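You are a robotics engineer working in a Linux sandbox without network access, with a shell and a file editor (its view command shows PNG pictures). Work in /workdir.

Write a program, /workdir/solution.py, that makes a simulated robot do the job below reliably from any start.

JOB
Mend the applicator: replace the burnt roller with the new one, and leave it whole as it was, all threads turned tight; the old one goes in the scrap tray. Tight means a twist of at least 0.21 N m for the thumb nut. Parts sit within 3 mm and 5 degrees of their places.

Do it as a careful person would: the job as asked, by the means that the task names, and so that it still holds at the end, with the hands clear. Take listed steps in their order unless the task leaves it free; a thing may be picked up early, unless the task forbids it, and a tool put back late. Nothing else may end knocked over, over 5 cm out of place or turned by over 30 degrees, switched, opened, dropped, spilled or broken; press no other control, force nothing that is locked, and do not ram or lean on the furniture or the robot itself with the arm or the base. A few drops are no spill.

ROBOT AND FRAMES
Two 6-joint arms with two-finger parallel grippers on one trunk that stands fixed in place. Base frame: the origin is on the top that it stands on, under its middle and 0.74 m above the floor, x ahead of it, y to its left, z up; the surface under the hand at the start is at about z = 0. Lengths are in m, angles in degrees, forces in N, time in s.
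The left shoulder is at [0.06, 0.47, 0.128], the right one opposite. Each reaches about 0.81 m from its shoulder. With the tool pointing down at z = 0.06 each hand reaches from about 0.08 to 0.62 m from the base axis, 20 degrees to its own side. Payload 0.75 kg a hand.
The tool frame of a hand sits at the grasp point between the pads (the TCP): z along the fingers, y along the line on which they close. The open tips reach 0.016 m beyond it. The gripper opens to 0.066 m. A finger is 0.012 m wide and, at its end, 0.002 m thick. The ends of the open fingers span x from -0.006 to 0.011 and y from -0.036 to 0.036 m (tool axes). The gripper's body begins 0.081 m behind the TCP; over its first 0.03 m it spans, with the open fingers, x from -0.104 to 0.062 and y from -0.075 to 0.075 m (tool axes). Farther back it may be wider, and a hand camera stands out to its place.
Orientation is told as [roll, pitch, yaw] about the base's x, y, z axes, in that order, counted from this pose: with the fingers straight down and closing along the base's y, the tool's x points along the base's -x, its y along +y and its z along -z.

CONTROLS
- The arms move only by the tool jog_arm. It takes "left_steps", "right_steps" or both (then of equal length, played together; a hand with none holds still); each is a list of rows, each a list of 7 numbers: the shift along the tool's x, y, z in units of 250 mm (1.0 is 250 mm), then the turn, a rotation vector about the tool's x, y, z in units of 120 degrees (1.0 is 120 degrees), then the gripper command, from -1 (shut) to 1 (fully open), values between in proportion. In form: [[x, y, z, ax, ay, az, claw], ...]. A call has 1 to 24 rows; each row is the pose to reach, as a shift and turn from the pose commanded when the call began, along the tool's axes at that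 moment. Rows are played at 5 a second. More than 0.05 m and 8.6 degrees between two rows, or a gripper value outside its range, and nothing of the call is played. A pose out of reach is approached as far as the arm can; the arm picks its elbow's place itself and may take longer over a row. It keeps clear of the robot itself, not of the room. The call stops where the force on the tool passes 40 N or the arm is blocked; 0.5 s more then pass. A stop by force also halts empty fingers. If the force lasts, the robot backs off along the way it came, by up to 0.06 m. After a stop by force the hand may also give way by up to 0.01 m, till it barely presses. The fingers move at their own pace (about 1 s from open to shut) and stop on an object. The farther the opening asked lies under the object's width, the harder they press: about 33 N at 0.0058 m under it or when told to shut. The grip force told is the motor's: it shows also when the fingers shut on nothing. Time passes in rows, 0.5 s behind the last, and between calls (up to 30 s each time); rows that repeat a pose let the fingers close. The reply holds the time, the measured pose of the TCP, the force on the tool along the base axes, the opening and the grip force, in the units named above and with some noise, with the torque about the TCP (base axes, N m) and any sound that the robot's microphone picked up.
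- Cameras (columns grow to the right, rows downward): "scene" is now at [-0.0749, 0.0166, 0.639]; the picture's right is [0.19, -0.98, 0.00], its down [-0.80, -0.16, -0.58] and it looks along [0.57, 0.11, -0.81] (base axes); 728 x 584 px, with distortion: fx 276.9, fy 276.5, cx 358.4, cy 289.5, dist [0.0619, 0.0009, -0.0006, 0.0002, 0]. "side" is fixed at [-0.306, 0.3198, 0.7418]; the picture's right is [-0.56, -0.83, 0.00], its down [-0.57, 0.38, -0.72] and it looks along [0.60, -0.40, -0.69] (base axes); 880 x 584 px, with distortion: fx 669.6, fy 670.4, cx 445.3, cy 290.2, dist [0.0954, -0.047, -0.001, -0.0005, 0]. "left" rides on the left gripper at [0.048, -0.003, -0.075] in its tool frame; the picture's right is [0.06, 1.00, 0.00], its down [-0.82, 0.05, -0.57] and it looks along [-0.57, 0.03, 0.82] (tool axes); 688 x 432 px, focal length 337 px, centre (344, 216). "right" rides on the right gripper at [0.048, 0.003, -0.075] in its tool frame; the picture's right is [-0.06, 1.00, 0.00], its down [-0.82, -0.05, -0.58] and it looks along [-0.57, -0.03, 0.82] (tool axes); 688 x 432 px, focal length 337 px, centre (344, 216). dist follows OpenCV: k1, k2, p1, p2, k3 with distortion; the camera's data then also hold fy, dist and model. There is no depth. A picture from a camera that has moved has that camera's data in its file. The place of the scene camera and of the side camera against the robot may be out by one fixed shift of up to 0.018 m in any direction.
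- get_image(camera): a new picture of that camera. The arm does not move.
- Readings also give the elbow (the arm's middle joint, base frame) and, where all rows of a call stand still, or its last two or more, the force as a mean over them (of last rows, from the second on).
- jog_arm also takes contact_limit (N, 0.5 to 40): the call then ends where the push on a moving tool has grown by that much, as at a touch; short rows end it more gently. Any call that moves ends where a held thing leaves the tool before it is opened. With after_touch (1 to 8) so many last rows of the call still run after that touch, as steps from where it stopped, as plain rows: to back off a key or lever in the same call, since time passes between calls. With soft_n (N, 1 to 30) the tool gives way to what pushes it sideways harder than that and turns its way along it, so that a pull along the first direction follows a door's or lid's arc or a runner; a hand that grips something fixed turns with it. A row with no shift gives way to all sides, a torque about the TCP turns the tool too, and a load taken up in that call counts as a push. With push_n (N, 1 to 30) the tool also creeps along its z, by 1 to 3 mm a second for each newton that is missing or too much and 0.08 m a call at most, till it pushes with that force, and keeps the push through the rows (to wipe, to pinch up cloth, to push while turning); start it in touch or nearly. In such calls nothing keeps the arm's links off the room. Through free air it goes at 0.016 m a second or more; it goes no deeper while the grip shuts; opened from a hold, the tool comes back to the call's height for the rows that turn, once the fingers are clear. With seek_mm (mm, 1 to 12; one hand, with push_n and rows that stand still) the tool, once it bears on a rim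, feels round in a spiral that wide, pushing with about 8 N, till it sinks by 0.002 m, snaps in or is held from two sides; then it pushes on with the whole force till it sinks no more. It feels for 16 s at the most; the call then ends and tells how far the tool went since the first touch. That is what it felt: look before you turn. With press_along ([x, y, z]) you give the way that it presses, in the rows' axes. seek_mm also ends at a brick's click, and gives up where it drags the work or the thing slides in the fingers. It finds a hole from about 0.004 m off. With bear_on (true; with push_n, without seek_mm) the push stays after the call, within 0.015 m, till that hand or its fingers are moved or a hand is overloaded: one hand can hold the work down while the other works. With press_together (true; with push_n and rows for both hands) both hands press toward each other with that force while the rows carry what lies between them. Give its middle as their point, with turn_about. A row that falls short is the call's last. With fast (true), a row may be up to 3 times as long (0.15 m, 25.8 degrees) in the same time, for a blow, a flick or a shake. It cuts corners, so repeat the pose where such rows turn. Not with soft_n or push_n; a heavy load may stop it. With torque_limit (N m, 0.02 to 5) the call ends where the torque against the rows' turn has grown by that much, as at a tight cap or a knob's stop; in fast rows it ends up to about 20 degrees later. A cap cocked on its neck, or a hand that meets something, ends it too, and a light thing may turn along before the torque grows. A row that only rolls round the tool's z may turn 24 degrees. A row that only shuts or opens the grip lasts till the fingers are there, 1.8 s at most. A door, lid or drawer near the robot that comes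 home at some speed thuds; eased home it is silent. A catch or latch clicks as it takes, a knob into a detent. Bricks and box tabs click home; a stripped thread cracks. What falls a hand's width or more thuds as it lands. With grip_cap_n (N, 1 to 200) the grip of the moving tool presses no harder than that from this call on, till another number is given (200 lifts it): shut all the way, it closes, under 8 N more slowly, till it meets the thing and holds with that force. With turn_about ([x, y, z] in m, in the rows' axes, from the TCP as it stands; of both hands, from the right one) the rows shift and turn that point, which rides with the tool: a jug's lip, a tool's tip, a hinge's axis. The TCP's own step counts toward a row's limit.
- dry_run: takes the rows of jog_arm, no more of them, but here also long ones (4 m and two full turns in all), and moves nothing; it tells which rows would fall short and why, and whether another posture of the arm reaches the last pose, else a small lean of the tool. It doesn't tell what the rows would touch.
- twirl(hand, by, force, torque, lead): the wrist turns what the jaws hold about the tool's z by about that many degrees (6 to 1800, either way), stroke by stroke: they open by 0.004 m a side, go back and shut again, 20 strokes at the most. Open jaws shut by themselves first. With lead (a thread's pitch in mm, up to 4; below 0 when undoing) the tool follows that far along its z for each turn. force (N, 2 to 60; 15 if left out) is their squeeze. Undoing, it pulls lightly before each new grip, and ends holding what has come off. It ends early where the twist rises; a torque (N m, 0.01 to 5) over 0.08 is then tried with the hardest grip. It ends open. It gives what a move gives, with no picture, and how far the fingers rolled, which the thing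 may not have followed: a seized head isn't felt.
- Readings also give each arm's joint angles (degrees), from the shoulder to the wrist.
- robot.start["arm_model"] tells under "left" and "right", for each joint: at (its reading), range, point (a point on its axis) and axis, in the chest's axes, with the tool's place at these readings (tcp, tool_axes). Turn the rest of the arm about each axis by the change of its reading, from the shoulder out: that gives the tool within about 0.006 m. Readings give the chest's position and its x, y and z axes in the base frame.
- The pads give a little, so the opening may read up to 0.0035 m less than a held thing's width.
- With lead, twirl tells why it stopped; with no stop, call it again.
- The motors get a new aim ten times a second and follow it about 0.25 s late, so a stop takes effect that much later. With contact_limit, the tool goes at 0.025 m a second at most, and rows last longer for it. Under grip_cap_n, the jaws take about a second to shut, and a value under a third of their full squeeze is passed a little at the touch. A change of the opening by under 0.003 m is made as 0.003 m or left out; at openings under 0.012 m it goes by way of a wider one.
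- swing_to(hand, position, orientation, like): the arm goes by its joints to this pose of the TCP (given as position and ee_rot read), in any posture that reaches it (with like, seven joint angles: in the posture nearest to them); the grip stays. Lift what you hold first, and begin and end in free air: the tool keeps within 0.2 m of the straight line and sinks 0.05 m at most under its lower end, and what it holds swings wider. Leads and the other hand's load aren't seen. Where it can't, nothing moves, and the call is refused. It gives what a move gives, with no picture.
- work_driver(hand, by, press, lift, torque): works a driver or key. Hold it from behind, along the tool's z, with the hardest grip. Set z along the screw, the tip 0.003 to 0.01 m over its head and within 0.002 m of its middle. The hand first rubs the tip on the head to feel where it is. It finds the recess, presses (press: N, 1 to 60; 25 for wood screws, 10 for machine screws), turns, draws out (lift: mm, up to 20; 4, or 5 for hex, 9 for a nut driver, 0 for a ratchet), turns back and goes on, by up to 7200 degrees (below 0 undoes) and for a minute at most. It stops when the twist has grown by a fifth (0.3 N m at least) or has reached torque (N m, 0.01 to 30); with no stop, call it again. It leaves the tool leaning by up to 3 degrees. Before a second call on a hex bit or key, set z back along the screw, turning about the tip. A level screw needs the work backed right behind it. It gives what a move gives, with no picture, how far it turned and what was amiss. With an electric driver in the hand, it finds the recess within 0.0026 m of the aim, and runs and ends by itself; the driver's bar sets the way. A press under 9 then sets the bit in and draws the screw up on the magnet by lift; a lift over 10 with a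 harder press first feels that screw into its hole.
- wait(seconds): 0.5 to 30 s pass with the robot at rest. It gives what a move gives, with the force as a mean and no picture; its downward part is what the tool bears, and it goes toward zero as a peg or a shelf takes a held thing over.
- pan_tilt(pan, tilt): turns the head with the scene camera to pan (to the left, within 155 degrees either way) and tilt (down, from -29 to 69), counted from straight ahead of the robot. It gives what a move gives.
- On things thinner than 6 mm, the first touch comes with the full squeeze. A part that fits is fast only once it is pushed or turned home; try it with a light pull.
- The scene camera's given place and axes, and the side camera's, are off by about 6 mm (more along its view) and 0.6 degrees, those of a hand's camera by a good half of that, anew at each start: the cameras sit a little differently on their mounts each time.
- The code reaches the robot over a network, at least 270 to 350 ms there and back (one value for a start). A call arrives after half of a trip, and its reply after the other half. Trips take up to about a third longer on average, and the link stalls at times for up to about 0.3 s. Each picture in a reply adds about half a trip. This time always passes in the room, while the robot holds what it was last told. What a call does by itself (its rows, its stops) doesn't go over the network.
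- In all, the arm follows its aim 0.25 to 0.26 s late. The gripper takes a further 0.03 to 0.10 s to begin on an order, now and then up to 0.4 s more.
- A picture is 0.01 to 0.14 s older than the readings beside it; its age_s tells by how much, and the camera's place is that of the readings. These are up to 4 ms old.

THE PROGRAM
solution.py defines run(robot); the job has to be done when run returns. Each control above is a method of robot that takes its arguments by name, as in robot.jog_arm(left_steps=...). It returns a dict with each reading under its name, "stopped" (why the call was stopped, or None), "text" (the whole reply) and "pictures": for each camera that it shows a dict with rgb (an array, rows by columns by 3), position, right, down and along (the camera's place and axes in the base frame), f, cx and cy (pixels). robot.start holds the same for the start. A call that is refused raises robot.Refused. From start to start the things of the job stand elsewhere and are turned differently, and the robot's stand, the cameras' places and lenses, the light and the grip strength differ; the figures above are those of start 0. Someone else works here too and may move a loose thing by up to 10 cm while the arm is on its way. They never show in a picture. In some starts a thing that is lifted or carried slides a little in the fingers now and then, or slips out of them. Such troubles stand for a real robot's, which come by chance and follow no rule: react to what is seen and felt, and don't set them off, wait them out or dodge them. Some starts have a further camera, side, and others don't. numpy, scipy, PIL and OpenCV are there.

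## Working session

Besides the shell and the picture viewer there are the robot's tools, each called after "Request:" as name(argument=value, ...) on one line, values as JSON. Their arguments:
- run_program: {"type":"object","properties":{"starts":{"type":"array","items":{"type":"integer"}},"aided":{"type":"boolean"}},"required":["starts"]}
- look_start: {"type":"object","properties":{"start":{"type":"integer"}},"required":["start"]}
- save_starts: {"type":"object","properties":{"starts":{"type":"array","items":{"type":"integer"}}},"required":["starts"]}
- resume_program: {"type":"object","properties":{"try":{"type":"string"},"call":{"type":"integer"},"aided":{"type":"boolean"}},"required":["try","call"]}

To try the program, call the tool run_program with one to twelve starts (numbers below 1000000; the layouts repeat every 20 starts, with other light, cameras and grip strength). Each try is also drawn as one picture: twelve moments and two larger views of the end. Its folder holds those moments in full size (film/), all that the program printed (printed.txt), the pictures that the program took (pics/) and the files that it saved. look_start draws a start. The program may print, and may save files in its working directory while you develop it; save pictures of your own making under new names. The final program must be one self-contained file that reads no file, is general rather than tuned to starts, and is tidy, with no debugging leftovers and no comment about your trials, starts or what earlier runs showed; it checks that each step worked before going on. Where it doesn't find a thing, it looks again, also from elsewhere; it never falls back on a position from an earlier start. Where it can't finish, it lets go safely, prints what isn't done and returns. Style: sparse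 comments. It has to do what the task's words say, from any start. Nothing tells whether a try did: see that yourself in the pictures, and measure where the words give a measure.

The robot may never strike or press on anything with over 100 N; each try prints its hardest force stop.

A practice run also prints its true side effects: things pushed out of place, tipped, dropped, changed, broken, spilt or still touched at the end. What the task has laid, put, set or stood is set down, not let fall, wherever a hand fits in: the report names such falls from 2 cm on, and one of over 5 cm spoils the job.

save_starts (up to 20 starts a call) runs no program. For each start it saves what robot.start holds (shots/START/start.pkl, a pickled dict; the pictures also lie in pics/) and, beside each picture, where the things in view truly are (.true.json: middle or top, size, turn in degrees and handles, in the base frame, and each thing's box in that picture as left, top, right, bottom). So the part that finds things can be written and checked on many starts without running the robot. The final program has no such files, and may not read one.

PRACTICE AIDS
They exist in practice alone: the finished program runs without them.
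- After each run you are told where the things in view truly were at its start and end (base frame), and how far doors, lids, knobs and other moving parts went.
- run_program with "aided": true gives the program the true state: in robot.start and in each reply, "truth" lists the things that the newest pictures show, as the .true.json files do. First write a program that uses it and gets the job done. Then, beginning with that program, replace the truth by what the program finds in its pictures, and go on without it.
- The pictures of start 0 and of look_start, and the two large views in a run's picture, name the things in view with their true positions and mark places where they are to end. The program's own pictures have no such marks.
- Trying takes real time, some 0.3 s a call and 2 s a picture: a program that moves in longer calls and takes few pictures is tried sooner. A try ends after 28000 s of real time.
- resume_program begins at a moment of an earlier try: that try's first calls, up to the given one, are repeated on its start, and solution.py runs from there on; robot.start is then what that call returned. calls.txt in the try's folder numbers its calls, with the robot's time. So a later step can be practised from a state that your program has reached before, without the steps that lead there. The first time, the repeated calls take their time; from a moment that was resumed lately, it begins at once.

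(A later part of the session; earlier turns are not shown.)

Request:
run_program(starts=[0,3,5,16], aided=true)

```text
start 0: the program ran to its end; ended at 624 s after 333 calls; force stops 0; side effects: none; picture: runs/017_start0/film.png
truly, at the start (base frame, m): new roller middle [0.334, -0.236, 0.026], turned 151.0 degrees; bearing bridge middle [0.28, -0.075, 0.093], turned -90.0 degrees; thumb nut middle [0.28, -0.086, 0.109], turned -90.0 degrees; burnt roller middle [0.28, -0.04, 0.06], turned -90.0 degrees; scrap tray top [0.153, 0.215, 0.004], turned -104.0 degrees; applicator leaflet middle [0.5, 0.078, 0.133], turned -79.0 degrees; scrap tray middle [0.153, 0.215, 0.015], turned -104.0 degrees
truly, at the end (base frame, m): new roller middle [0.28, -0.04, 0.06], turned -146.0 degrees; bearing bridge middle [0.28, -0.075, 0.093], turned -90.0 degrees; thumb nut middle [0.28, -0.086, 0.109], turned -6.0 degrees; burnt roller middle [0.152, 0.213, 0.03], turned -60.0 degrees; scrap tray top [0.153, 0.215, 0.004], turned -104.0 degrees; scrap tray middle [0.153, 0.215, 0.015], turned -104.0 degrees; applicator leaflet middle [0.5, 0.078, 0.133], turned -79.0 degrees

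calls 333 pictures 37 cpu 21 time 623.9

start 3: the program ran to its end; ended at 609 s after 296 calls; force stops 0; side effects: none; picture: runs/017_start3/film.png
truly, at the start (base frame, m): new roller middle [0.298, -0.224, 0.026], turned -58.0 degrees; bearing bridge middle [0.18, -0.075, 0.093], turned -90.0 degrees; thumb nut middle [0.18, -0.086, 0.109], turned -90.0 degrees; burnt roller middle [0.18, -0.04, 0.06], turned -90.0 degrees; scrap tray top [0.228, 0.222, 0.004], turned -122.0 degrees; applicator leaflet middle [0.472, -0.036, 0.133], turned -92.0 degrees; scrap tray middle [0.228, 0.222, 0.015], turned -122.0 degrees
truly, at the end (base frame, m): new roller middle [0.18, -0.04, 0.06], turned -27.0 degrees; bearing bridge middle [0.18, -0.075, 0.093], turned -90.0 degrees; thumb nut middle [0.18, -0.086, 0.109], turned 21.0 degrees; burnt roller middle [0.227, 0.221, 0.03], turned -65.0 degrees; scrap tray top [0.228, 0.222, 0.004], turned -122.0 degrees; scrap tray middle [0.228, 0.222, 0.015], turned -122.0 degrees; applicator leaflet middle [0.472, -0.036, 0.133], turned -92.0 degrees

calls 296 pictures 37 cpu 21 time 608.7

start 5: the program ran to its end; ended at 591 s after 308 calls; force stops 0; side effects: none; picture: runs/017_start5/film.png
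truly, at the start (base frame, m): new roller middle [0.223, -0.028, 0.026], turned 75.0 degrees; bearing bridge middle [0.33, 0.025, 0.093], turned -90.0 degrees; thumb nut middle [0.33, 0.014, 0.109], turned -90.0 degrees; burnt roller middle [0.33, 0.06, 0.06], turned -90.0 degrees; scrap tray top [0.327, 0.338, 0.004], turned -75.0 degrees; scrap tray middle [0.327, 0.338, 0.015], turned -75.0 degrees; applicator leaflet middle [0.623, 0.088, 0.133], turned -82.0 degrees
truly, at the end (base frame, m): new roller middle [0.33, 0.06, 0.06], turned 74.0 degrees; bearing bridge middle [0.33, 0.025, 0.093], turned -90.0 degrees; thumb nut middle [0.33, 0.014, 0.109], turned 12.0 degrees; burnt roller middle [0.306, 0.332, 0.03], turned 2.0 degrees; scrap tray top [0.327, 0.338, 0.004], turned -75.0 degrees; scrap tray middle [0.327, 0.338, 0.015], turned -75.0 degrees

calls 308 pictures 33 cpu 19 time 591.2

start 16: the program ran to its end; ended at 611 s after 310 calls; force stops 0; side effects: none; picture: runs/017_start16/film.png
truly, at the start (base frame, m): new roller middle [0.411, -0.178, 0.026], turned -147.0 degrees; bearing bridge middle [0.33, -0.025, 0.093], turned -90.0 degrees; thumb nut middle [0.33, -0.036, 0.109], turned -90.0 degrees; burnt roller middle [0.33, 0.01, 0.06], turned -90.0 degrees; scrap tray top [0.194, 0.188, 0.004], turned -101.0 degrees; scrap tray middle [0.194, 0.188, 0.015], turned -101.0 degrees; applicator leaflet middle [0.612, 0.072, 0.133], turned -104.0 degrees
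truly, at the end (base frame, m): new roller middle [0.33, 0.01, 0.06], turned -119.0 degrees; bearing bridge middle [0.33, -0.025, 0.093], turned -91.0 degrees; thumb nut middle [0.33, -0.036, 0.109], turned 8.0 degrees; burnt roller middle [0.176, 0.188, 0.03], turned -55.0 degrees; scrap tray top [0.194, 0.188, 0.004], turned -101.0 degrees; scrap tray middle [0.194, 0.188, 0.015], turned -101.0 degrees

calls 310 pictures 37 cpu 21 time 610.5
```

```bash
cd /workdir && awk '/mount new/{p=1} p' runs/017_start0/detail.txt | cut -c1-190 | grep -v "grip w" | awk '!/ to \[/ || ++n%1==0' | sed -n '1,175p' | cut -c1-170 | sed 's/ lean [0-9.]*//; s/   #/#/' | grep -v "^== .* fetch" | awk 'NR<=18 || NR>=32'
```

```text
== #143 t=296 mount new roller
  plan new roller ('right', '[331.2 -238.3 36.9 | yaw -150.0]', '[276.0 -40.5 70.8 | yaw -89.1 lean 0.1]')
== #143 t=296 take right new roller
#145 left to [150.1 280.1 260.0 | yaw 135.0] miss [ 0.2  0.3  2.1 -0.3 -0.5 -0.1] F [0.3, -1.1, -6.6] w 55.4
#146 right to [331.2 -238.3 126.9 | yaw -150.0] miss [-1.1 -0.2  1.9  0.3 -0.3  0.1] F [-6.9, -4.3, 0.0] w 65.5
  #147 spot new roller q 0.54 n 161 x [ 2.  -0.8 -2.  -0.4 -0.3  0. ] [330.6 -240.6 -2.1 | yaw 0.0] [-0.09 -0.09 -0.15] true [0.334, -0.236] z [0.0, 0.052] yaw 1
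#148 right to [333.0 -238.8 89.9 | yaw -150.0] miss [-2.4 -0.8 -0.6  0.1  0.1 -0.2] F [0.3, 1.2, 4.6] w 65.5
  #149 spot new roller q 0.54 n 196 x [ 0.1  0.5 -0.2 -0.1 -0.5  0. ] [330.7 -240.1 -2.3 | yaw 0.0] [-0.14 -0.09 -0.16] true [0.334, -0.236] z [0.0, 0.052] yaw 1
#150 right to [332.8 -238.3 69.8 | yaw -150.0] miss [-1.2 -0.   0.5  0.   0.  -0.1] F [0.9, 0.4, 5.4] w 65.5
#151 right to [332.8 -238.3 46.8 | yaw -150.0] miss [-0.8 -0.4  0.1  0.1  0.   0.3] F [0.6, 0.5, 4.6] w 65.5
#152 right to [332.8 -238.3 34.8 | yaw -150.0] miss [ 0.5 -0.2  1.   0.   0.2 -0.1] F [0.9, 0.3, 4.9] w 65.5
#154 right to [332.6 -238.6 85.5 | yaw -150.2] miss [ 0.9 -0.6 -4.  -0.5  0.4 -0.2] F [2.6, 1.7, -12.0] w 35.6
  #155 hold new roller q 0.48 n 272 x [ 3.2 -0.1 14.6 -0.1  0.6 -0. ]  in tool [ 6.   0.  52.3] [-0.006 -0.002 -1.   ] true [0.333, -0.239] z [0.03, 0.083] yaw 153.0 tilt
#156 right to [275.8 -37.7 170.2 | yaw -89.2] miss [ 0.5 -0.3  0.8 -0.   0.1  0.2] F [7.8, 13.8, -0.1] w 35.6
  #157 hold new roller q 0.67 n 302 x [ 0.1 -0.  -0.3 -0.1  0.1  0. ]  in tool [ 6.2  0.1 52. ] [-0.007 -0.004 -1.   ] true [0.279, -0.039] z [0.118, 0.17] yaw -146.0 til
  #157 sight right q 0.63 n 217 x [ 0.6  0.1  1.  -0.1  0.  -0. ] [277.7 -42.3 0.6 | yaw 0.9] [ 0.4 -0.1  0.6 -0.1  0.  -0. ]
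#158 right to [277.5 -36.4 161.7 | yaw -89.3] miss [ 0.6  0.6  0.6  0.1 -0.2 -0.1] F [7.8, 12.3, 1.0] w 35.6
#159 right to [277.5 -36.4 154.7 | yaw -89.3] miss [ 0.3  1.4 -4.  -0.3  0.2  0.1] F [-2.8, -3.3, 0.5] w 35.6
#173 right to [277.5 -36.4 121.7 | yaw -89.3] miss [ 0.2 -0.5  2.5 -0.3 -0.  -0.1] F [8.3, 14.8, -1.3] w 35.6
#174 right to [277.5 -36.4 118.7 | yaw -89.3] miss [-0.3 -0.5  1.4 -0.2  0.1  0. ] F [-3.7, -5.6, -1.3] w 35.6
#175 right to [277.5 -36.4 115.7 | yaw -89.3] miss [-0.5 -0.4  2.2 -0.1  0.1  0.1] F [-0.9, 0.9, 1.7] w 35.6
#176 right to [277.5 -36.4 112.7 | yaw -89.3] miss [-0.4 -0.1  1.2 -0.1  0.2  0. ] F [-1.4, -0.4, 2.4] w 35.6
#177 right to [277.5 -36.4 109.7 | yaw -89.3] miss [-0.4 -0.3  1.8 -0.1  0.2 -0.1] F [0.1, 0.5, 1.9] w 35.6
#178 right to [277.5 -36.4 106.7 | yaw -89.3] miss [-0.9 -0.4  1.   0.1  0.  -0.2] F [1.3, 0.3, 2.4] w 35.6
#179 right to [277.5 -36.4 103.7 | yaw -89.3] miss [-0.5 -0.5  1.2  0.2  0.  -0.1] F [0.2, 0.3, 2.3] w 35.6
#180 right to [277.5 -36.4 100.7 | yaw -89.3] miss [-0.7 -0.4  2.2  0.1  0.  -0.1] F [-1.6, -1.0, 3.5] w 35.6
#181 right to [277.5 -36.4 97.7 | yaw -89.3] miss [-0.6 -0.4  1.5  0.1  0.  -0.1] F [-2.1, -0.6, 2.7] w 35.6
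#182 right to [277.5 -36.4 94.7 | yaw -89.3] miss [-0.9 -0.5  1.   0.   0.1 -0. ] F [-0.9, -2.5, 3.5] w 35.6
#183 right to [277.5 -36.4 91.7 | yaw -89.3] miss [-1.1 -0.4  1.8  0.   0.1 -0.1] F [-1.2, -2.4, 2.6] w 35.6
#184 right to [277.5 -36.4 88.7 | yaw -89.3] miss [-1.  -0.2  1.4  0.   0.2 -0.1] F [-2.4, -1.2, 2.7] w 35.6
#185 right to [277.5 -36.4 85.7 | yaw -89.3] miss [-1.  -0.4  1.9  0.1  0.1  0.1] F [-1.8, -0.2, 2.1] w 35.6
#186 right to [277.5 -36.4 82.7 | yaw -89.3] miss [-1.1 -0.2  4.1  0.1  0.1 -0. ] F [-4.3, -7.0, 4.7] w 35.6
#187 right to [277.5 -36.4 79.7 | yaw -89.3] miss [-1.1 -0.2  7.1  0.1  0.1 -0.1] F [-2.0, -5.1, 7.1] w 35.6
#188 right to [277.5 -36.4 76.7 | yaw -89.3] miss [-1.4 -0.   9.9  0.3 -0.  -0.1] F [1.6, 3.0, 17.7] w 35.6
  #188 lower ends -0.1 above
== #188 t=362 let_go right
#190 right to [276.4 -37.2 137.0 | yaw -89.3] miss [-0.5 -0.1  4.5  0.4 -0.3 -0.2] F [0.5, 1.9, -6.4] w 55.4
  #191 sight right q 0.62 n 556 x [ 0.  -0.   0.5  0.1  0.   0.1] [277.9 -41.6 0.4 | yaw 1.1] [-0.   0.1  0.4  0.1  0.   0.1]
  #191 on_pins new roller q 0.61 n 172 x [ 0.1 -0.1  0.1 -0.  -0.  -0. ] [277.9 -41.7 34.5 | yaw 1.1] [-0.21 -0.09 -0.14] -> 0.00010419294021332593 true [0.28, -
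== #191 t=366 mount bridge
  plan bridge ('right', '[88.0 -136.1 18.0 | yaw -120.0]', '[278.2 -60.8 105.4 | yaw -88.9 lean 0.1]')
== #191 t=366 take right bridge
#193 right to [88.0 -136.1 108.0 | yaw -120.0] miss [-0.4  0.7  1.8  0.5  0.1  0.2] F [2.6, 12.8, -0.3] w 65.5
  #194 spot bridge q 0.79 n 101 x [-2.3  4.8  0.9  0.  -0.  -0.1] [80.4 -144.7 0.9 | yaw -30.1] [-0.44  0.19  0.6 ] true [0.081, -0.143] z [0.0, 0.012] yaw -122.
#195 right to [88.4 -130.9 73.9 | yaw -120.1] miss [-1.4 -0.5  3.1  0.5 -0.1  0.1] F [0.7, 0.9, 5.3] w 65.5
  #196 spot bridge q 0.76 n 118 x [-0.4 -0.8  0.2 -0.1 -0.1 -0. ] [79.6 -145.2 1.2 | yaw -30.1] [-0.5   0.19  0.6 ] true [0.081, -0.143] z [0.0, 0.012] yaw -122.
#197 right to [87.7 -131.3 54.2 | yaw -120.1] miss [ 0.2  1.9  2.2  0.5 -0.1 -0.1] F [-0.9, -0.1, 6.2] w 65.5
#198 right to [87.7 -131.3 31.2 | yaw -120.1] miss [ 1.4  1.   2.2  0.2  0.1 -0. ] F [-0.5, 0.4, 4.7] w 65.5
#199 right to [87.7 -131.3 19.2 | yaw -120.1] miss [ 1.5  2.4  2.4  0.3  0.2 -0.1] F [-0.6, -0.1, 4.8] w 65.5
#201 right to [89.4 -127.9 72.2 | yaw -120.1] miss [ 0.2  2.4 -0.3 -0.1 -0.2 -0.3] F [1.0, 2.4, -11.3] w 25.6
  #202 hold bridge q 0.82 n 175 x [ 1.4 -0.1 -0.1  0.  -0.   0. ]  in tool [21.3 -0.1 20.9] [-0.003  0.005 -1.   ] true [0.081, -0.141] z [0.049, 0.062] yaw -122.0 tilt 0
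#203 right to [278.2 -55.6 154.4 | yaw -88.9] miss [ 2.2 -0.6  1.1  0.1 -0.1 -0.2] F [-9.0, -14.0, -6.2] w 25.6
  #204 hold bridge q 0.79 n 171 x [-0.2  0.   0.1 -0.  -0.5  0. ]  in tool [20.9 -0.1 21.2] [ 0.006  0.004 -1.   ] true [0.282, -0.075] z [0.135, 0.148] yaw -90.0 tilt 1 
  #204 sight right q 0.64 n 190 x [ 0.1 -0.4  0.1  0.4  0.   0.1] [277.8 -41.5 0.2 | yaw 1.0] [-0.   0.2  0.2  0.4  0.   0.1]
#205 right to [278.1 -56.2 145.2 | yaw -88.9] miss [ 1.1  0.1 -0.  -0.3 -0.1 -0.1] F [2.0, 1.2, 2.2] w 25.6
#206 right to [278.1 -56.2 138.2 | yaw -88.9] miss [-0.1  0.6  2.1 -0.2 -0.1 -0. ] F [6.9, 10.6, 0.6] w 25.6
#207 right to [278.1 -56.2 135.2 | yaw -88.9] miss [-0.5  0.1  1.7 -0.1  0.1  0.1] F [6.3, 12.0, 1.2] w 25.6
#208 right to [278.1 -56.2 132.2 | yaw -88.9] miss [-0.9 -0.2 -1.   0.  -0.  -0.1] F [0.7, 1.3, 3.0] w 25.6
#209 right to [278.1 -56.2 129.2 | yaw -88.9] miss [-0.3  0.5 -0.9  0.   0.1 -0. ] F [0.5, 2.0, 1.8] w 25.6
#210 right to [278.1 -56.2 126.2 | yaw -88.9] miss [ 0.   0.5 -0.8  0.   0.1 -0. ] F [0.6, 0.9, 2.9] w 25.6
#211 right to [278.1 -56.2 123.2 | yaw -88.9] miss [-0.5  0.1 -1.3  0.1  0.1 -0.1] F [0.2, 0.2, 3.1] w 25.6
#212 right to [278.1 -56.2 120.2 | yaw -88.9] miss [-0.3  0.6 -1.   0.1 -0.   0.1] F [0.4, 1.5, 2.3] w 25.6
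#213 right to [278.1 -56.2 117.2 | yaw -88.9] miss [-0.1  0.3 -0.6  0.1 -0.   0.1] F [0.0, 1.0, 2.8] w 25.6
#214 right to [278.1 -56.2 114.2 | yaw -88.9] miss [-0.5  0.7 -0.3  0.   0.1  0.2] F [-0.8, 1.5, 2.2] w 25.6
#215 right to [278.1 -56.2 111.2 | yaw -88.9] miss [-0.5  0.2 -1.2  0.2  0.1  0.1] F [-0.7, 2.0, 3.1] w 25.6
#216 right to [278.1 -56.2 108.2 | yaw -88.9] miss [-0.5  0.2 -0.3  0.2  0.1  0. ] F [-0.1, 2.1, 4.5] w 25.6
#217 right to [278.1 -56.2 105.2 | yaw -88.9] miss [-0.8  0.3  2.   0.3  0.1  0.1] F [0.9, 4.7, 11.0] w 25.6
#218 right to [278.1 -56.2 102.2 | yaw -88.9] miss [-0.8  0.4  4.6  0.6 -0.1 -0. ] F [4.2, 7.7, 16.3] w 25.6
  #218 lower ends -1.4 above
== #218 t=406 let_go right
#220 right to [277.3 -55.9 156.4 | yaw -89.0] miss [ 0.7 -0.4  0.9  0.1 -0.1 -0.2] F [1.0, 1.8, -6.7] w 45.4
  #221 sight right q 0.65 n 495 x [ 0.3 -0.3  0.4  0.   0.2  0.1] [278.0 -41.8 0.3 | yaw 1.0] [ 0.1 -0.2  0.3  0.   0.1  0.1]
  #221 on_pins bridge q 0.81 n 114 x [ 0.1  0.1 -0.4 -0.   0.  -0.1] [278.9 -76.8 86.9 | yaw 0.9] [-0.4   0.19  0.6 ] -> -0.0003774930789881038 true [0.28, -0.07
== #221 t=409 mount thumb nut
  plan thumb nut ('right', '[170.0 -240.0 20.0 | yaw -105.0]', '[279.1 -87.9 127.3 | yaw -89.0 lean 0.1]')
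== #221 t=409 take right thumb nut
#223 right to [170.0 -240.0 110.0 | yaw -105.0] miss [ 0.2 -0.  -3.1  0.1  0.   0.5] F [4.0, 10.5, 0.1] w 65.5
  #224 spot thumb nut q 0.66 n 77 x [ 6.  -1.7 -0.8  0.  -0.1  0. ] [173.3 -234.6 -0.8 | yaw 75.0] [-1.54 -0.07 -0.18] true [0.173, -0.233] z [0.0, 0.02] yaw -1.
#225 right to [173.3 -234.7 74.2 | yaw -105.0] miss [ 0.1 -1.1  1.2  0.3 -0.2 -0.2] F [-0.5, 0.3, 5.7] w 65.5
  #226 spot thumb nut q 0.60 n 93 x [0.2 0.7 0.3 0.  0.1 0. ] [172.6 -234.2 -0.6 | yaw 75.0] [-1.61 -0.07 -0.19] true [0.173, -0.233] z [0.0, 0.02] yaw -1.0 tilt
#227 right to [172.6 -234.3 54.4 | yaw -105.0] miss [ 0.6  0.5  2.2  0.4 -0.2 -0.2] F [0.4, -0.4, 5.2] w 65.5
#228 right to [172.6 -234.3 31.4 | yaw -105.0] miss [-0.1  0.6 -1.1 -0.   0.   0.2] F [1.0, 1.3, 6.2] w 65.5
#229 right to [172.6 -234.3 19.4 | yaw -105.0] miss [-0.   0.4  0.4 -0.1  0.1  0.1] F [0.1, 0.5, 5.8] w 65.5
#231 right to [171.4 -234.4 69.9 | yaw -105.2] miss [ 0.6  1.9 -1.3 -0.3  0.1 -0.3] F [1.8, 1.6, -9.6] w 30.2
  #232 hold thumb nut q 0.73 n 110 x [ 1.6 -0.1 -0.7  0.2  0.6  0. ]  in tool [ 1.1 -0.1 19.8] [-0.003  0.007 -1.   ] true [0.172, -0.231] z [0.048, 0.069] yaw -1.0 tilt 
#233 right to [279.1 -86.8 153.1 | yaw -89.1] miss [-1.2  1.   0.1 -0.3  0.3 -0. ] F [-8.2, -11.2, -5.4] w 30.2
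  #234 hold thumb nut q 0.64 n 109 x [-0.   0.1  0.1 -0.   0.3  0. ]  in tool [ 1.2 -0.1 19.9] [-0.007  0.007 -1.   ] true [0.28, -0.085] z [0.135, 0.155] yaw 15.0 tilt 1
  #234 sight right q 0.57 n 429 x [-0.3  0.2 -0.7  0.1  0.1  0. ] [277.6 -40.9 -0.6 | yaw 1.0] [-0.4  0.4 -0.6  0.1  0.1  0. ]
#235 right to [278.7 -86.2 143.2 | yaw -89.1] miss [-0.6  0.4 -2.3 -0.2  0.2  0.1] F [8.6, 13.8, 1.1] w 30.2
#236 right to [278.7 -86.2 136.2 | yaw -89.1] miss [-0.2  0.5 -0.1  0.1  0.  -0. ] F [6.9, 11.7, 0.6] w 30.2
#237 right to [278.7 -86.2 133.2 | yaw -89.1] miss [ 0.5  1.5  0.9  0.2 -0.1  0. ] F [0.2, 0.2, 3.7] w 30.2
#238 right to [278.7 -86.2 130.2 | yaw -89.1] miss [ 0.2  1.4  0.7  0.2 -0.1  0.1] F [1.3, 3.3, 7.8] w 30.2
#239 right to [278.7 -86.2 127.2 | yaw -89.1] miss [ 0.2  1.4  3.7  0.2 -0.1 -0. ] F [1.3, 2.5, 9.3] w 30.2
#240 right to [278.7 -86.2 124.2 | yaw -89.1] miss [ 0.3  1.8  6.4  0.4 -0.2 -0. ] F [2.4, 5.5, 17.4] w 30.2
  #240 lower ends 4.4 above
#241 right to [279.0 -84.4 152.2 | yaw -89.1] miss [ 1.7  1.4 -1.7 -0.3  0.1 -0.2] F [2.1, 2.3, -8.0] w 30.2
  #242 hold thumb nut q 0.62 n 109 x [-0.6 -0.   0.5 -0.   0.6  0. ]  in tool [ 0.7 -0.1 20.3] [-0.018  0.007 -1.   ] true [0.282, -0.083] z [0.132, 0.153] yaw 15.0 tilt 
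  #242 sight right q 0.63 n 383 x [-0.3  0.1 -1.3  0.1  0.3  0.1] [277.7 -40.7 -1.1 | yaw 1.1] [-0.7  0.3 -1.1  0.1  0.3  0.1]
#243 right to [279.1 -86.6 143.1 | yaw -89.0] miss [-0.2  0.5 -1.7 -0.2 -0.  -0.1] F [9.2, 14.3, 0.8] w 30.2
#244 right to [279.1 -86.6 136.1 | yaw -89.0] miss [-0.1  1.8 -0.4  0.2 -0.2 -0. ] F [-0.1, 0.6, 3.7] w 30.2
#245 right to [279.1 -86.6 150.1 | yaw -89.0] miss [-0.2  1.3 -1.6 -0.   0.1  0.1] F [1.2, 3.4, -6.8] w 30.2
#246 right to [279.1 -86.6 143.1 | yaw -89.0] miss [-0.2 -0.4 -0.7  0.1 -0.   0.2] F [8.5, 14.1, 0.6] w 30.2
#247 right to [279.1 -86.6 136.1 | yaw -89.0] miss [ 0.3 -2.2  0.  -0.  -0.  -0. ] F [-2.0, -2.0, 2.0] w 30.2
#248 right to [279.1 -86.6 150.1 | yaw -89.0] miss [ 0.1  0.   1.3 -0.2  0.  -0.3] F [1.5, 1.7, -7.9] w 30.2
#249 right to [279.1 -86.6 143.1 | yaw -89.0] miss [ 0.2  0.9  2.  -0.  -0.   0.3] F [0.1, 1.2, 5.3] w 30.2
#250 right to [279.1 -86.6 136.1 | yaw -89.0] miss [ 0.6 -1.  -0.8  0.1  0.1 -0. ] F [0.9, 1.4, 3.7] w 30.2
#251 right to [279.1 -86.6 150.1 | yaw -89.0] miss [ 0.5 -0.3 -0.8 -0.2  0.2 -0.3] F [1.5, 1.7, -7.3] w 30.2
#252 right to [279.1 -86.6 143.1 | yaw -89.0] miss [-0.6 -0.7 -0.3 -0.   0.1  0.1] F [8.8, 13.8, 0.4] w 30.2
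#253 right to [279.1 -86.6 136.1 | yaw -89.0] miss [-1.1  0.3  0.8  0.3 -0.1  0.2] F [1.7, 1.3, 4.6] w 30.2
#254 right to [279.1 -86.6 150.1 | yaw -89.0] miss [ 0.6  0.6 -0.   0.1 -0.   0.1] F [0.4, 1.9, -7.3] w 30.2
#255 right to [279.1 -86.6 136.1 | yaw -89.0] miss [ 0.1 -0.8 -1.1 -0.2  0.1 -0. ] F [-0.5, -1.5, 3.0] w 30.2
#256 right to [279.1 -86.6 133.1 | yaw -89.0] miss [-0.6  0.5  0.8  0.  -0.  -0. ] F [1.2, 1.5, 3.4] w 30.2
#257 right to [279.1 -86.6 130.1 | yaw -89.0] miss [-0.5  0.8  1.3  0.  -0.  -0.1] F [0.1, 1.4, 4.7] w 30.2
#258 right to [279.1 -86.6 127.1 | yaw -89.0] miss [-1.   0.4  1.1  0.1 -0.1 -0. ] F [0.8, 1.4, 4.1] w 30.2
#259 right to [279.1 -86.6 124.1 | yaw -89.0] miss [-0.7  0.4  1.2  0.1 -0.1  0. ] F [0.7, 2.4, 5.3] w 30.2
#260 right to [279.1 -86.6 121.1 | yaw -89.0] miss [-0.7  0.5  4.1  0.2 -0.2  0.1] F [3.5, 6.4, 15.5] w 30.2
  #260 lower ends -0.9 above
== #260 t=468 let_go right
#262 right to [278.1 -86.0 175.3 | yaw -89.0] miss [ 1.1  0.3  1.1  0.1 -0.2 -0.1] F [1.9, 2.4, -7.1] w 50.0
  #263 sight right q 0.65 n 547 x [ 0.5 -0.5 -0.3  0.1  0.1 -0. ] [279.1 -41.2 -0.3 | yaw 1.0] [ 0.3 -0.4 -0.3  0.1  0.1 -0. ]
  #263 on_pins thumb nut q 0.70 n 97 x [-0.2  0.2  7.3 -0.2 -0.1  0. ] [279.9 -87.1 106.0 | yaw 1.0] [-1.48 -0.06 -0.17] -> 0.007343132413950759 true [0.28, -0.0
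== #263 t=471 screw 
#265 right to [280.1 -87.3 166.7 | yaw -9.9] miss [-0.4  0.5 -0.5 -0.  -0.2  0.1] F [0.5, -0.1, 4.5] w 50.0
  #266 sight right q 0.52 n 673 x [ 0.2 -0.1  0.1 -0.  -0.1 -0. ] [279.1 -41.0 0.1 | yaw 1.0] [ 0.3 -0.1  0.1 -0.  -0.1 -0. ]
  #266 on_pins thumb nut q 0.80 n 103 x [-0.   0.1  7.6 -0.2 -0.2 -0. ] [279.7 -86.8 106.7 | yaw 1.0] [-1.36 -0.03 -0.15] -> 0.007579287148292261 true [0.28, -0.
#267 right to [279.7 -87.0 138.7 | yaw -9.8] miss [-0.2  0.4  2.8  0.1  0.1  0.2] F [0.1, 0.1, 5.5] w 50.0
#268 right to [279.7 -87.0 126.7 | yaw -9.8] miss [ 1.4 -0.4  1.4  0.  -0.2 -0.2] F [0.2, 1.1, 4.4] w 50.0
#270 roll 220 q7 109.7 twist 0.06 w 31.3 [277.6 -84.8 127.6 | yaw 130.6]
#273 right to [279.7 -87.0 137.9 | yaw -9.8] miss [-0.3 -0.3  1.1  0.2  0.   0.1] F [-0.2, 0.8, -7.2] w 43.9
#274 right to [279.7 -87.0 125.9 | yaw -9.8] miss [-0.2  0.4 -0.6  0.   0.   0.1] F [1.0, 0.2, 4.6] w 43.9
#276 roll 220 q7 109.2 twist 0.07 w 30.6 [278.7 -86.1 124.9 | yaw 131.0]
#280 roll 220 q7 109.3 twist 0.06 w 31.0 [279.0 -86.2 124.9 | yaw 130.9]
#284 roll 220 q7 109.3 twist 0.01 w 31.7 [279.1 -86.4 124.6 | yaw 130.9]
#287 right to [279.7 -87.0 135.6 | yaw -9.8] miss [ 0.4  0.8 -0.2  0.  -0.  -0.2] F [1.3, 1.8, -8.0] w 44.3
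#288 right to [279.7 -87.0 123.6 | yaw -9.8] miss [ 0.   0.   0.9 -0.1  0.  -0. ] F [0.7, 0.2, 5.1] w 44.3
#290 roll 220 q7 109.5 twist 0.05 w 31.0 [278.7 -86.1 124.0 | yaw 130.8]
#294 roll 220 q7 109.6 twist 0.06 w 30.6 [279.7 -87.4 123.8 | yaw 130.8]
#298 roll 220 q7 109.8 twist 0.02 w 31.3 [278.5 -85.9 123.2 | yaw 130.6]
#302 roll 220 q7 109.5 twist 0.03 w 31.7 [279.0 -86.5 122.3 | yaw 130.9]
#306 roll 220 q7 109.3 twist 0.02 w 30.6 [279.0 -86.5 120.7 | yaw 131.1]
#310 jog_arm {'torque_limit': 0.1} -> stopped in row 11 (right hand): the torque grew by the amount asked; the commanded pose is now the measured one | []
#310 roll 220 q7 108.3 twist -0.11 w 30.6 [278.6 -86.0 121.6 | yaw 132.2]
#312 right to [279.0 -86.3 151.6 | yaw 132.5] miss [ 0.5 -0.2  8.4  1.1 -0.6  0.3] F [0.5, 2.5, -5.5] w 44.6
#316 right to [279.8 -87.0 159.1 | yaw -64.8] miss [ 1.6  0.5  2.   0.2 -0.3 -0.1] F [-4.9, -6.7, -1.8] w 50.8
  #317 sight right q 0.55 n 628 x [-0.1 -0.4  0.2 -0.2 -0.1 -0. ] [278.8 -41.4 0.1 | yaw 1.0] [ 0.1 -0.6  0.1 -0.2 -0.1 -0. ]
  #317 on_pins thumb nut q 0.74 n 102 x [-0.2  0.1 -0.4 -0.2 -0.1  0. ] [279.3 -87.0 98.8 | yaw 1.0] [-1.42 -0.06 -0.15] -> -0.00039232810551339154 true [0.28, -
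#318 right to [279.4 -87.1 131.2 | yaw -64.8] miss [-1.3 -0.3 -0.8 -0.1 -0.1  0.2] F [1.2, 0.0, 5.2] w 50.8
#319 right to [279.4 -87.1 119.2 | yaw -64.8] miss [-1.   0.3 -1.   0.2 -0.   0.2] F [-0.1, 1.6, 4.7] w 50.8
#321 roll 2 q7 -54.3 twist 0.33 w 31.0 [278.7 -86.5 118.2 | yaw -65.4]
#322 roll 2 q7 -52.2 twist 0.27 w 31.0 [278.7 -86.5 118.2 | yaw -67.5]
#323 roll 2 q7 -49.7 twist 0.13 w 30.6 [278.7 -86.6 118.2 | yaw -70.0]
#324 roll 2 q7 -47.4 twist 0.07 w 30.2 [278.8 -87.0 118.2 | yaw -72.2]
#325 roll 2 q7 -45.6 twist 0.22 w 30.2 [278.9 -87.2 118.2 | yaw -74.0]
#326 roll 2 q7 -44.4 twist 0.36 w 30.2 [278.9 -87.2 118.1 | yaw -75.3]
#327 roll 2 q7 -42.5 twist 0.36 w 30.2 [279.0 -87.3 118.2 | yaw -77.2]
#328 roll 2 q7 -40.9 twist 0.33 w 30.2 [279.0 -87.3 118.3 | yaw -78.8]
#329 roll 2 q7 -38.9 twist 0.38 w 30.2 [279.0 -87.4 118.3 | yaw -80.8]
#330 roll 2 q7 -37.0 twist 0.45 w 30.2 [279.0 -87.4 118.4 | yaw -82.7]
#332 right to [279.1 -87.8 158.6 | yaw -83.1] miss [ 1.1  0.7  0.4 -0.2  0.1 -0.4] F [1.6, 1.3, -6.4] w 50.4
```

```bash
cd /workdir && for s in 3 5 16; do echo START $s; grep -E "lower ends|on_pins|roll 2|stopped|== .*(mount|screw)" runs/017_start$s/detail.txt | cut -c1-200 | sed 's/ \[[-0-9. |a-z]*lean[ 0-9.]*\]//' | awk '/roll 2 /{printf "%s ", $7; r=1; next} {if(r)print ""; r=0; print}'; echo; done; ls runs/017_start0 | head -8; tail -5 runs/017_start0/calls.txt; cat runs/017_start0/*.txt | grep -i -E "thread|tight" | head
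```

```text
START 3
== #5 t=10 unscrew 
  #14 on_pins thumb nut q 0.62 n 103 x [ 0.1 -0.1 -0.5 -0.   0.1  0. ] [-1.84 -0.07 -0.17] -> -0.0005231054277113718 true [0.18, -0.086] z [0.099, 0.119] yaw -90.
  #68 on_pins thumb nut q 0.72 n 101 x [ 0.1 -0.1  7.4  0.1 -0.   0. ] [-1.81 -0.06 -0.16] -> 0.007359777461590997 true [0.18, -0.086] z [0.107, 0.127] yaw 24.0 
  #86 lower ends -0.8 above
  #106 lower ends -1.8 above
  #133 lower ends 1.3 above
== #135 t=298 mount new roller
  #178 lower ends 0.3 above
  #181 on_pins new roller q 0.62 n 190 x [ 0.  -0.   0.4 -0.1 -0.   0. ] [-0.15 -0.06 -0.11] -> 0.00042671993111554273 true [0.18, -0.04] z [0.034, 0.086] yaw -27
== #181 t=366 mount bridge
  #210 lower ends 0.6 above
  #213 on_pins bridge q 0.85 n 117 x [ 0.1  0.   0.3 -0.1  0.   0.1] [-0.24  0.16  0.56] -> 0.00028765886799912255 true [0.18, -0.075] z [0.087, 0.099] yaw -90.0 
== #213 t=417 mount thumb nut
  #232 lower ends -0.5 above
  #235 on_pins thumb nut q 0.73 n 97 x [-0.2  0.   7.4 -0.2 -0.1  0. ] [-1.46 -0.07 -0.17] -> 0.007385767792194756 true [0.18, -0.086] z [0.107, 0.127] yaw 24.0 
== #235 t=453 screw 
  #238 on_pins thumb nut q 0.72 n 102 x [-0.  -0.1  7.9  0.  -0.2 -0. ] [-1.42 -0.06 -0.17] -> 0.007878289068339735 true [0.18, -0.086] z [0.107, 0.127] yaw 24.0
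   #242 roll 220 q7 108.0 twist 0.01 w 31.0
   #246 roll 220 q7 108.0 twist 0.13 w 30.6
   #250 roll 220 q7 108.3 twist 0.07 w 31.3
   #254 roll 220 q7 107.9 twist 0.08 w 31.5
   #258 roll 220 q7 107.7 twist 0.09 w 30.6
   #264 roll 220 q7 108.5 twist 0.08 w 30.6
   #270 roll 220 q7 108.1 twist 0.02 w 31.5
   #274 roll 220 q7 108.0 twist 0.05 w 31.3
   #278 roll 220 q7 108.1 twist 0.09 w 30.6
   #282 jog_arm {'torque_limit': 0.1} -> stopped in row 11 (right hand): the torque grew by the amount asked; the commanded pose is now the measured one | []
   #282 roll 220 q7 102.3 twist -0.09 w 31.1
  #289 on_pins thumb nut q 0.71 n 103 x [ 0.  -0.1  0.3 -0.1 -0.  -0. ] [-1.66 -0.04 -0.14] -> 0.0003101479825293284 true [0.18, -0.086] z [0.099, 0.119] yaw 21.0
0.40 
START 5
== #5 t=9 unscrew 
  #14 on_pins thumb nut q 0.66 n 101 x [ 0.1  0.  -0.  -0.  -0.1 -0. ] [-1.49 -0.07 -0.17] -> -1.2258384690444415e-05 true [0.33, 0.014] z [0.099, 0.119] yaw -90.
  #76 on_pins thumb nut q 0.68 n 102 x [ 0.1 -0.   7.2  0.  -0.1 -0. ] [-1.51 -0.07 -0.17] -> 0.007237398998060496 true [0.33, 0.014] z [0.107, 0.127] yaw 17.0 t
  #93 lower ends -0.6 above
  #112 lower ends 0.7 above
  #133 lower ends -0.2 above
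== #135 t=280 mount new roller
  #181 lower ends 0.1 above
  #184 on_pins new roller q 0.70 n 192 x [ 0.2 -0.   0.5 -0.3 -0.1  0. ] [-0.35 -0.06 -0.11] -> 0.00047195274336739583 true [0.33, 0.06] z [0.034, 0.086] yaw 74.0
== #184 t=349 mount bridge
  #217 lower ends -0.5 above
  #220 on_pins bridge q 0.81 n 143 x [ 0.  -0.2 -0.3 -0.   0.   0. ] [-0.76  0.24  0.69] -> -0.00026394926805757866 true [0.33, 0.025] z [0.087, 0.099] yaw -90.0 
== #220 t=403 mount thumb nut
  #241 lower ends -2.3 above
  #244 on_pins thumb nut q 0.68 n 95 x [-0.2 -0.1  7.2  0.1 -0.1 -0. ] [-1.88 -0.06 -0.18] -> 0.007180435580050173 true [0.33, 0.014] z [0.107, 0.127] yaw 16.0 t
== #244 t=441 screw 
  #248 on_pins thumb nut q 0.71 n 103 x [-0.2  0.3  7.  -0.2 -0.   0. ] [-1.7  -0.08 -0.16] -> 0.007026161165012283 true [0.33, 0.014] z [0.107, 0.127] yaw 16.0 
   #252 roll 220 q7 -106.7 twist 0.06 w 31.4
   #256 roll 220 q7 -106.6 twist 0.05 w 30.6
   #260 roll 220 q7 -106.6 twist 0.09 w 31.4
   #264 roll 220 q7 -106.3 twist 0.03 w 31.4
   #270 roll 220 q7 -107.0 twist 0.01 w 30.6
   #274 roll 220 q7 -106.8 twist 0.04 w 30.9
   #280 roll 220 q7 -106.9 twist -0.01 w 31.5
   #286 roll 220 q7 -107.3 twist 0.03 w 31.0
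   #290 roll 220 q7 -107.5 twist 0.06 w 30.6
   #294 jog_arm {'torque_limit': 0.1} -> stopped in row 11 (left hand): the torque grew by the amount asked; the commanded pose is now the measured one | []
   #294 roll 220 q7 -101.1 twist -0.16 w 30.2
  #301 on_pins thumb nut q 0.61 n 101 x [-0.3  0.1 -0.2 -0.1 -0.1 -0. ] [-1.71 -0.08 -0.19] -> -0.00024535623966465055 true [0.33, 0.014] z [0.099, 0.119] yaw 12.
0.44 
START 16
== #5 t=9 unscrew 
  #14 on_pins thumb nut q 0.64 n 102 x [-0.1 -0.1 -0.5  0.  -0.1  0. ] [-1.78 -0.05 -0.15] -> -0.0005057151018931324 true [0.33, -0.036] z [0.099, 0.119] yaw -90.
  #72 on_pins thumb nut q 0.66 n 101 x [-0.  -0.   7.4 -0.  -0.1 -0. ] [-1.76 -0.06 -0.15] -> 0.007426411155657269 true [0.33, -0.036] z [0.107, 0.127] yaw 15.0 
  #92 lower ends -1.3 above
  #111 lower ends -0.7 above
  #137 lower ends 2.7 above
== #139 t=293 mount new roller
  #187 lower ends 0.4 above
  #190 on_pins new roller q 0.51 n 192 x [ 0.  -0.1  0.5  0.  -0.1 -0. ] [-0.19 -0.08 -0.1 ] -> 0.000548699322452074 true [0.33, 0.01] z [0.034, 0.086] yaw -119.0 
== #190 t=367 mount bridge
  #218 lower ends -2.0 above
  #221 on_pins bridge q 0.80 n 120 x [ 0.   0.2 -0.4  0.   0.  -0.1] [-0.55  0.21  0.62] -> -0.00044343510534565185 true [0.33, -0.025] z [0.087, 0.099] yaw -91.
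== #221 t=414 mount thumb nut
  #241 lower ends -1.4 above
  #244 on_pins thumb nut q 0.70 n 97 x [-0.   0.1  7.3 -0.2 -0.   0. ] [-1.66 -0.06 -0.15] -> 0.007326889225449895 true [0.33, -0.036] z [0.107, 0.127] yaw 13.0
== #244 t=450 screw 
  #247 on_pins thumb nut q 0.79 n 103 x [ 0.   0.1  7.4 -0.1 -0.3 -0. ] [-1.35 -0.05 -0.16] -> 0.007361922760001111 true [0.33, -0.036] z [0.107, 0.127] yaw 13.
   #251 roll 220 q7 110.2 twist 0.05 w 31.4
   #255 roll 220 q7 109.5 twist 0.07 w 30.5
   #259 roll 220 q7 109.5 twist 0.13 w 30.8
   #263 roll 220 q7 109.3 twist 0.07 w 30.8
   #269 roll 220 q7 110.4 twist 0.03 w 31.6
   #275 roll 220 q7 110.5 twist 0.07 w 31.1
   #281 roll 220 q7 110.6 twist 0.01 w 30.5
   #285 roll 220 q7 110.4 twist 0.05 w 31.4
   #291 roll 220 q7 110.7 twist 0.11 w 31.4
   #295 jog_arm {'torque_limit': 0.1} -> stopped in row 11 (right hand): the torque grew by the amount asked; the commanded pose is now the measured one | []
   #295 roll 220 q7 102.3 twist -0.11 w 31.1
  #302 on_pins thumb nut q 0.75 n 101 x [-0.1  0.1 -0.4 -0.2 -0.1  0. ] [-1.51 -0.06 -0.16] -> -0.00036886070932087416 true [0.33, -0.036] z [0.099, 0.119] yaw 8
0.32 0.45 
calls.txt
detail.txt
film
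film.png
log.pkl
pics
printed.txt
solution.py
329 615.7 s jog_arm
330 616.8 s jog_arm
331 618.4 s jog_arm
332 620.2 s jog_arm
333 623.9 s jog_arm
```

```bash
cd /workdir; ls; ls dev src runs | head -100; wc -l src/*; cat dev/build.sh
```

```text
dev
pics
runs
shots
solution.py
src
start0
dev:
Ts.pkl
ba.py
ba1.py
band.py
base0.py
build.sh
dbg.py
exp1.py
exp2.py
exp3.py
fing.pkl
fing.py
fing2.pkl
fing2.py
fr.py
harness.py
jo.py
kin.py
lib.py
m.png
m0.png
m1.png
mont.py
mv.py
par.pkl
scan.py
src_v1
st.py
t_dims.py
t_ik.py
t_mount.py
t_plan.py
t_scene.py
t_tint.py
views.pkl
vis0.py

runs:
002_start0
003_start0
004_start12
004_start2
004_start4
005_start2
006_start12
006_start2
006_start8
007_start0
008_start0
009_start0
009_start2
009_start8
010_start2
011_start2
012_start2
013_start2
014_start2
014_start8
015_start16
015_start2
015_start4
016_start0
017_start0
017_start16
017_start3
017_start5

src:
a_geom.py
b_shapes.py
c_models.py
d_vision.py
e_arm.py
f_world.py
g_hands.py
h_job.py
   93 src/a_geom.py
  117 src/b_shapes.py
   49 src/c_models.py
  241 src/d_vision.py
  262 src/e_arm.py
  115 src/f_world.py
  277 src/g_hands.py
  190 src/h_job.py
 1344 total
#!/bin/bash
# usage: build.sh [extra files...]  -> solution.py
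cd /workdir; cat src/[a-y]_*.py "$@" > solution.py; python3 -m py_compile solution.py && wc -l solution.py; rm -rf __pycache__
```

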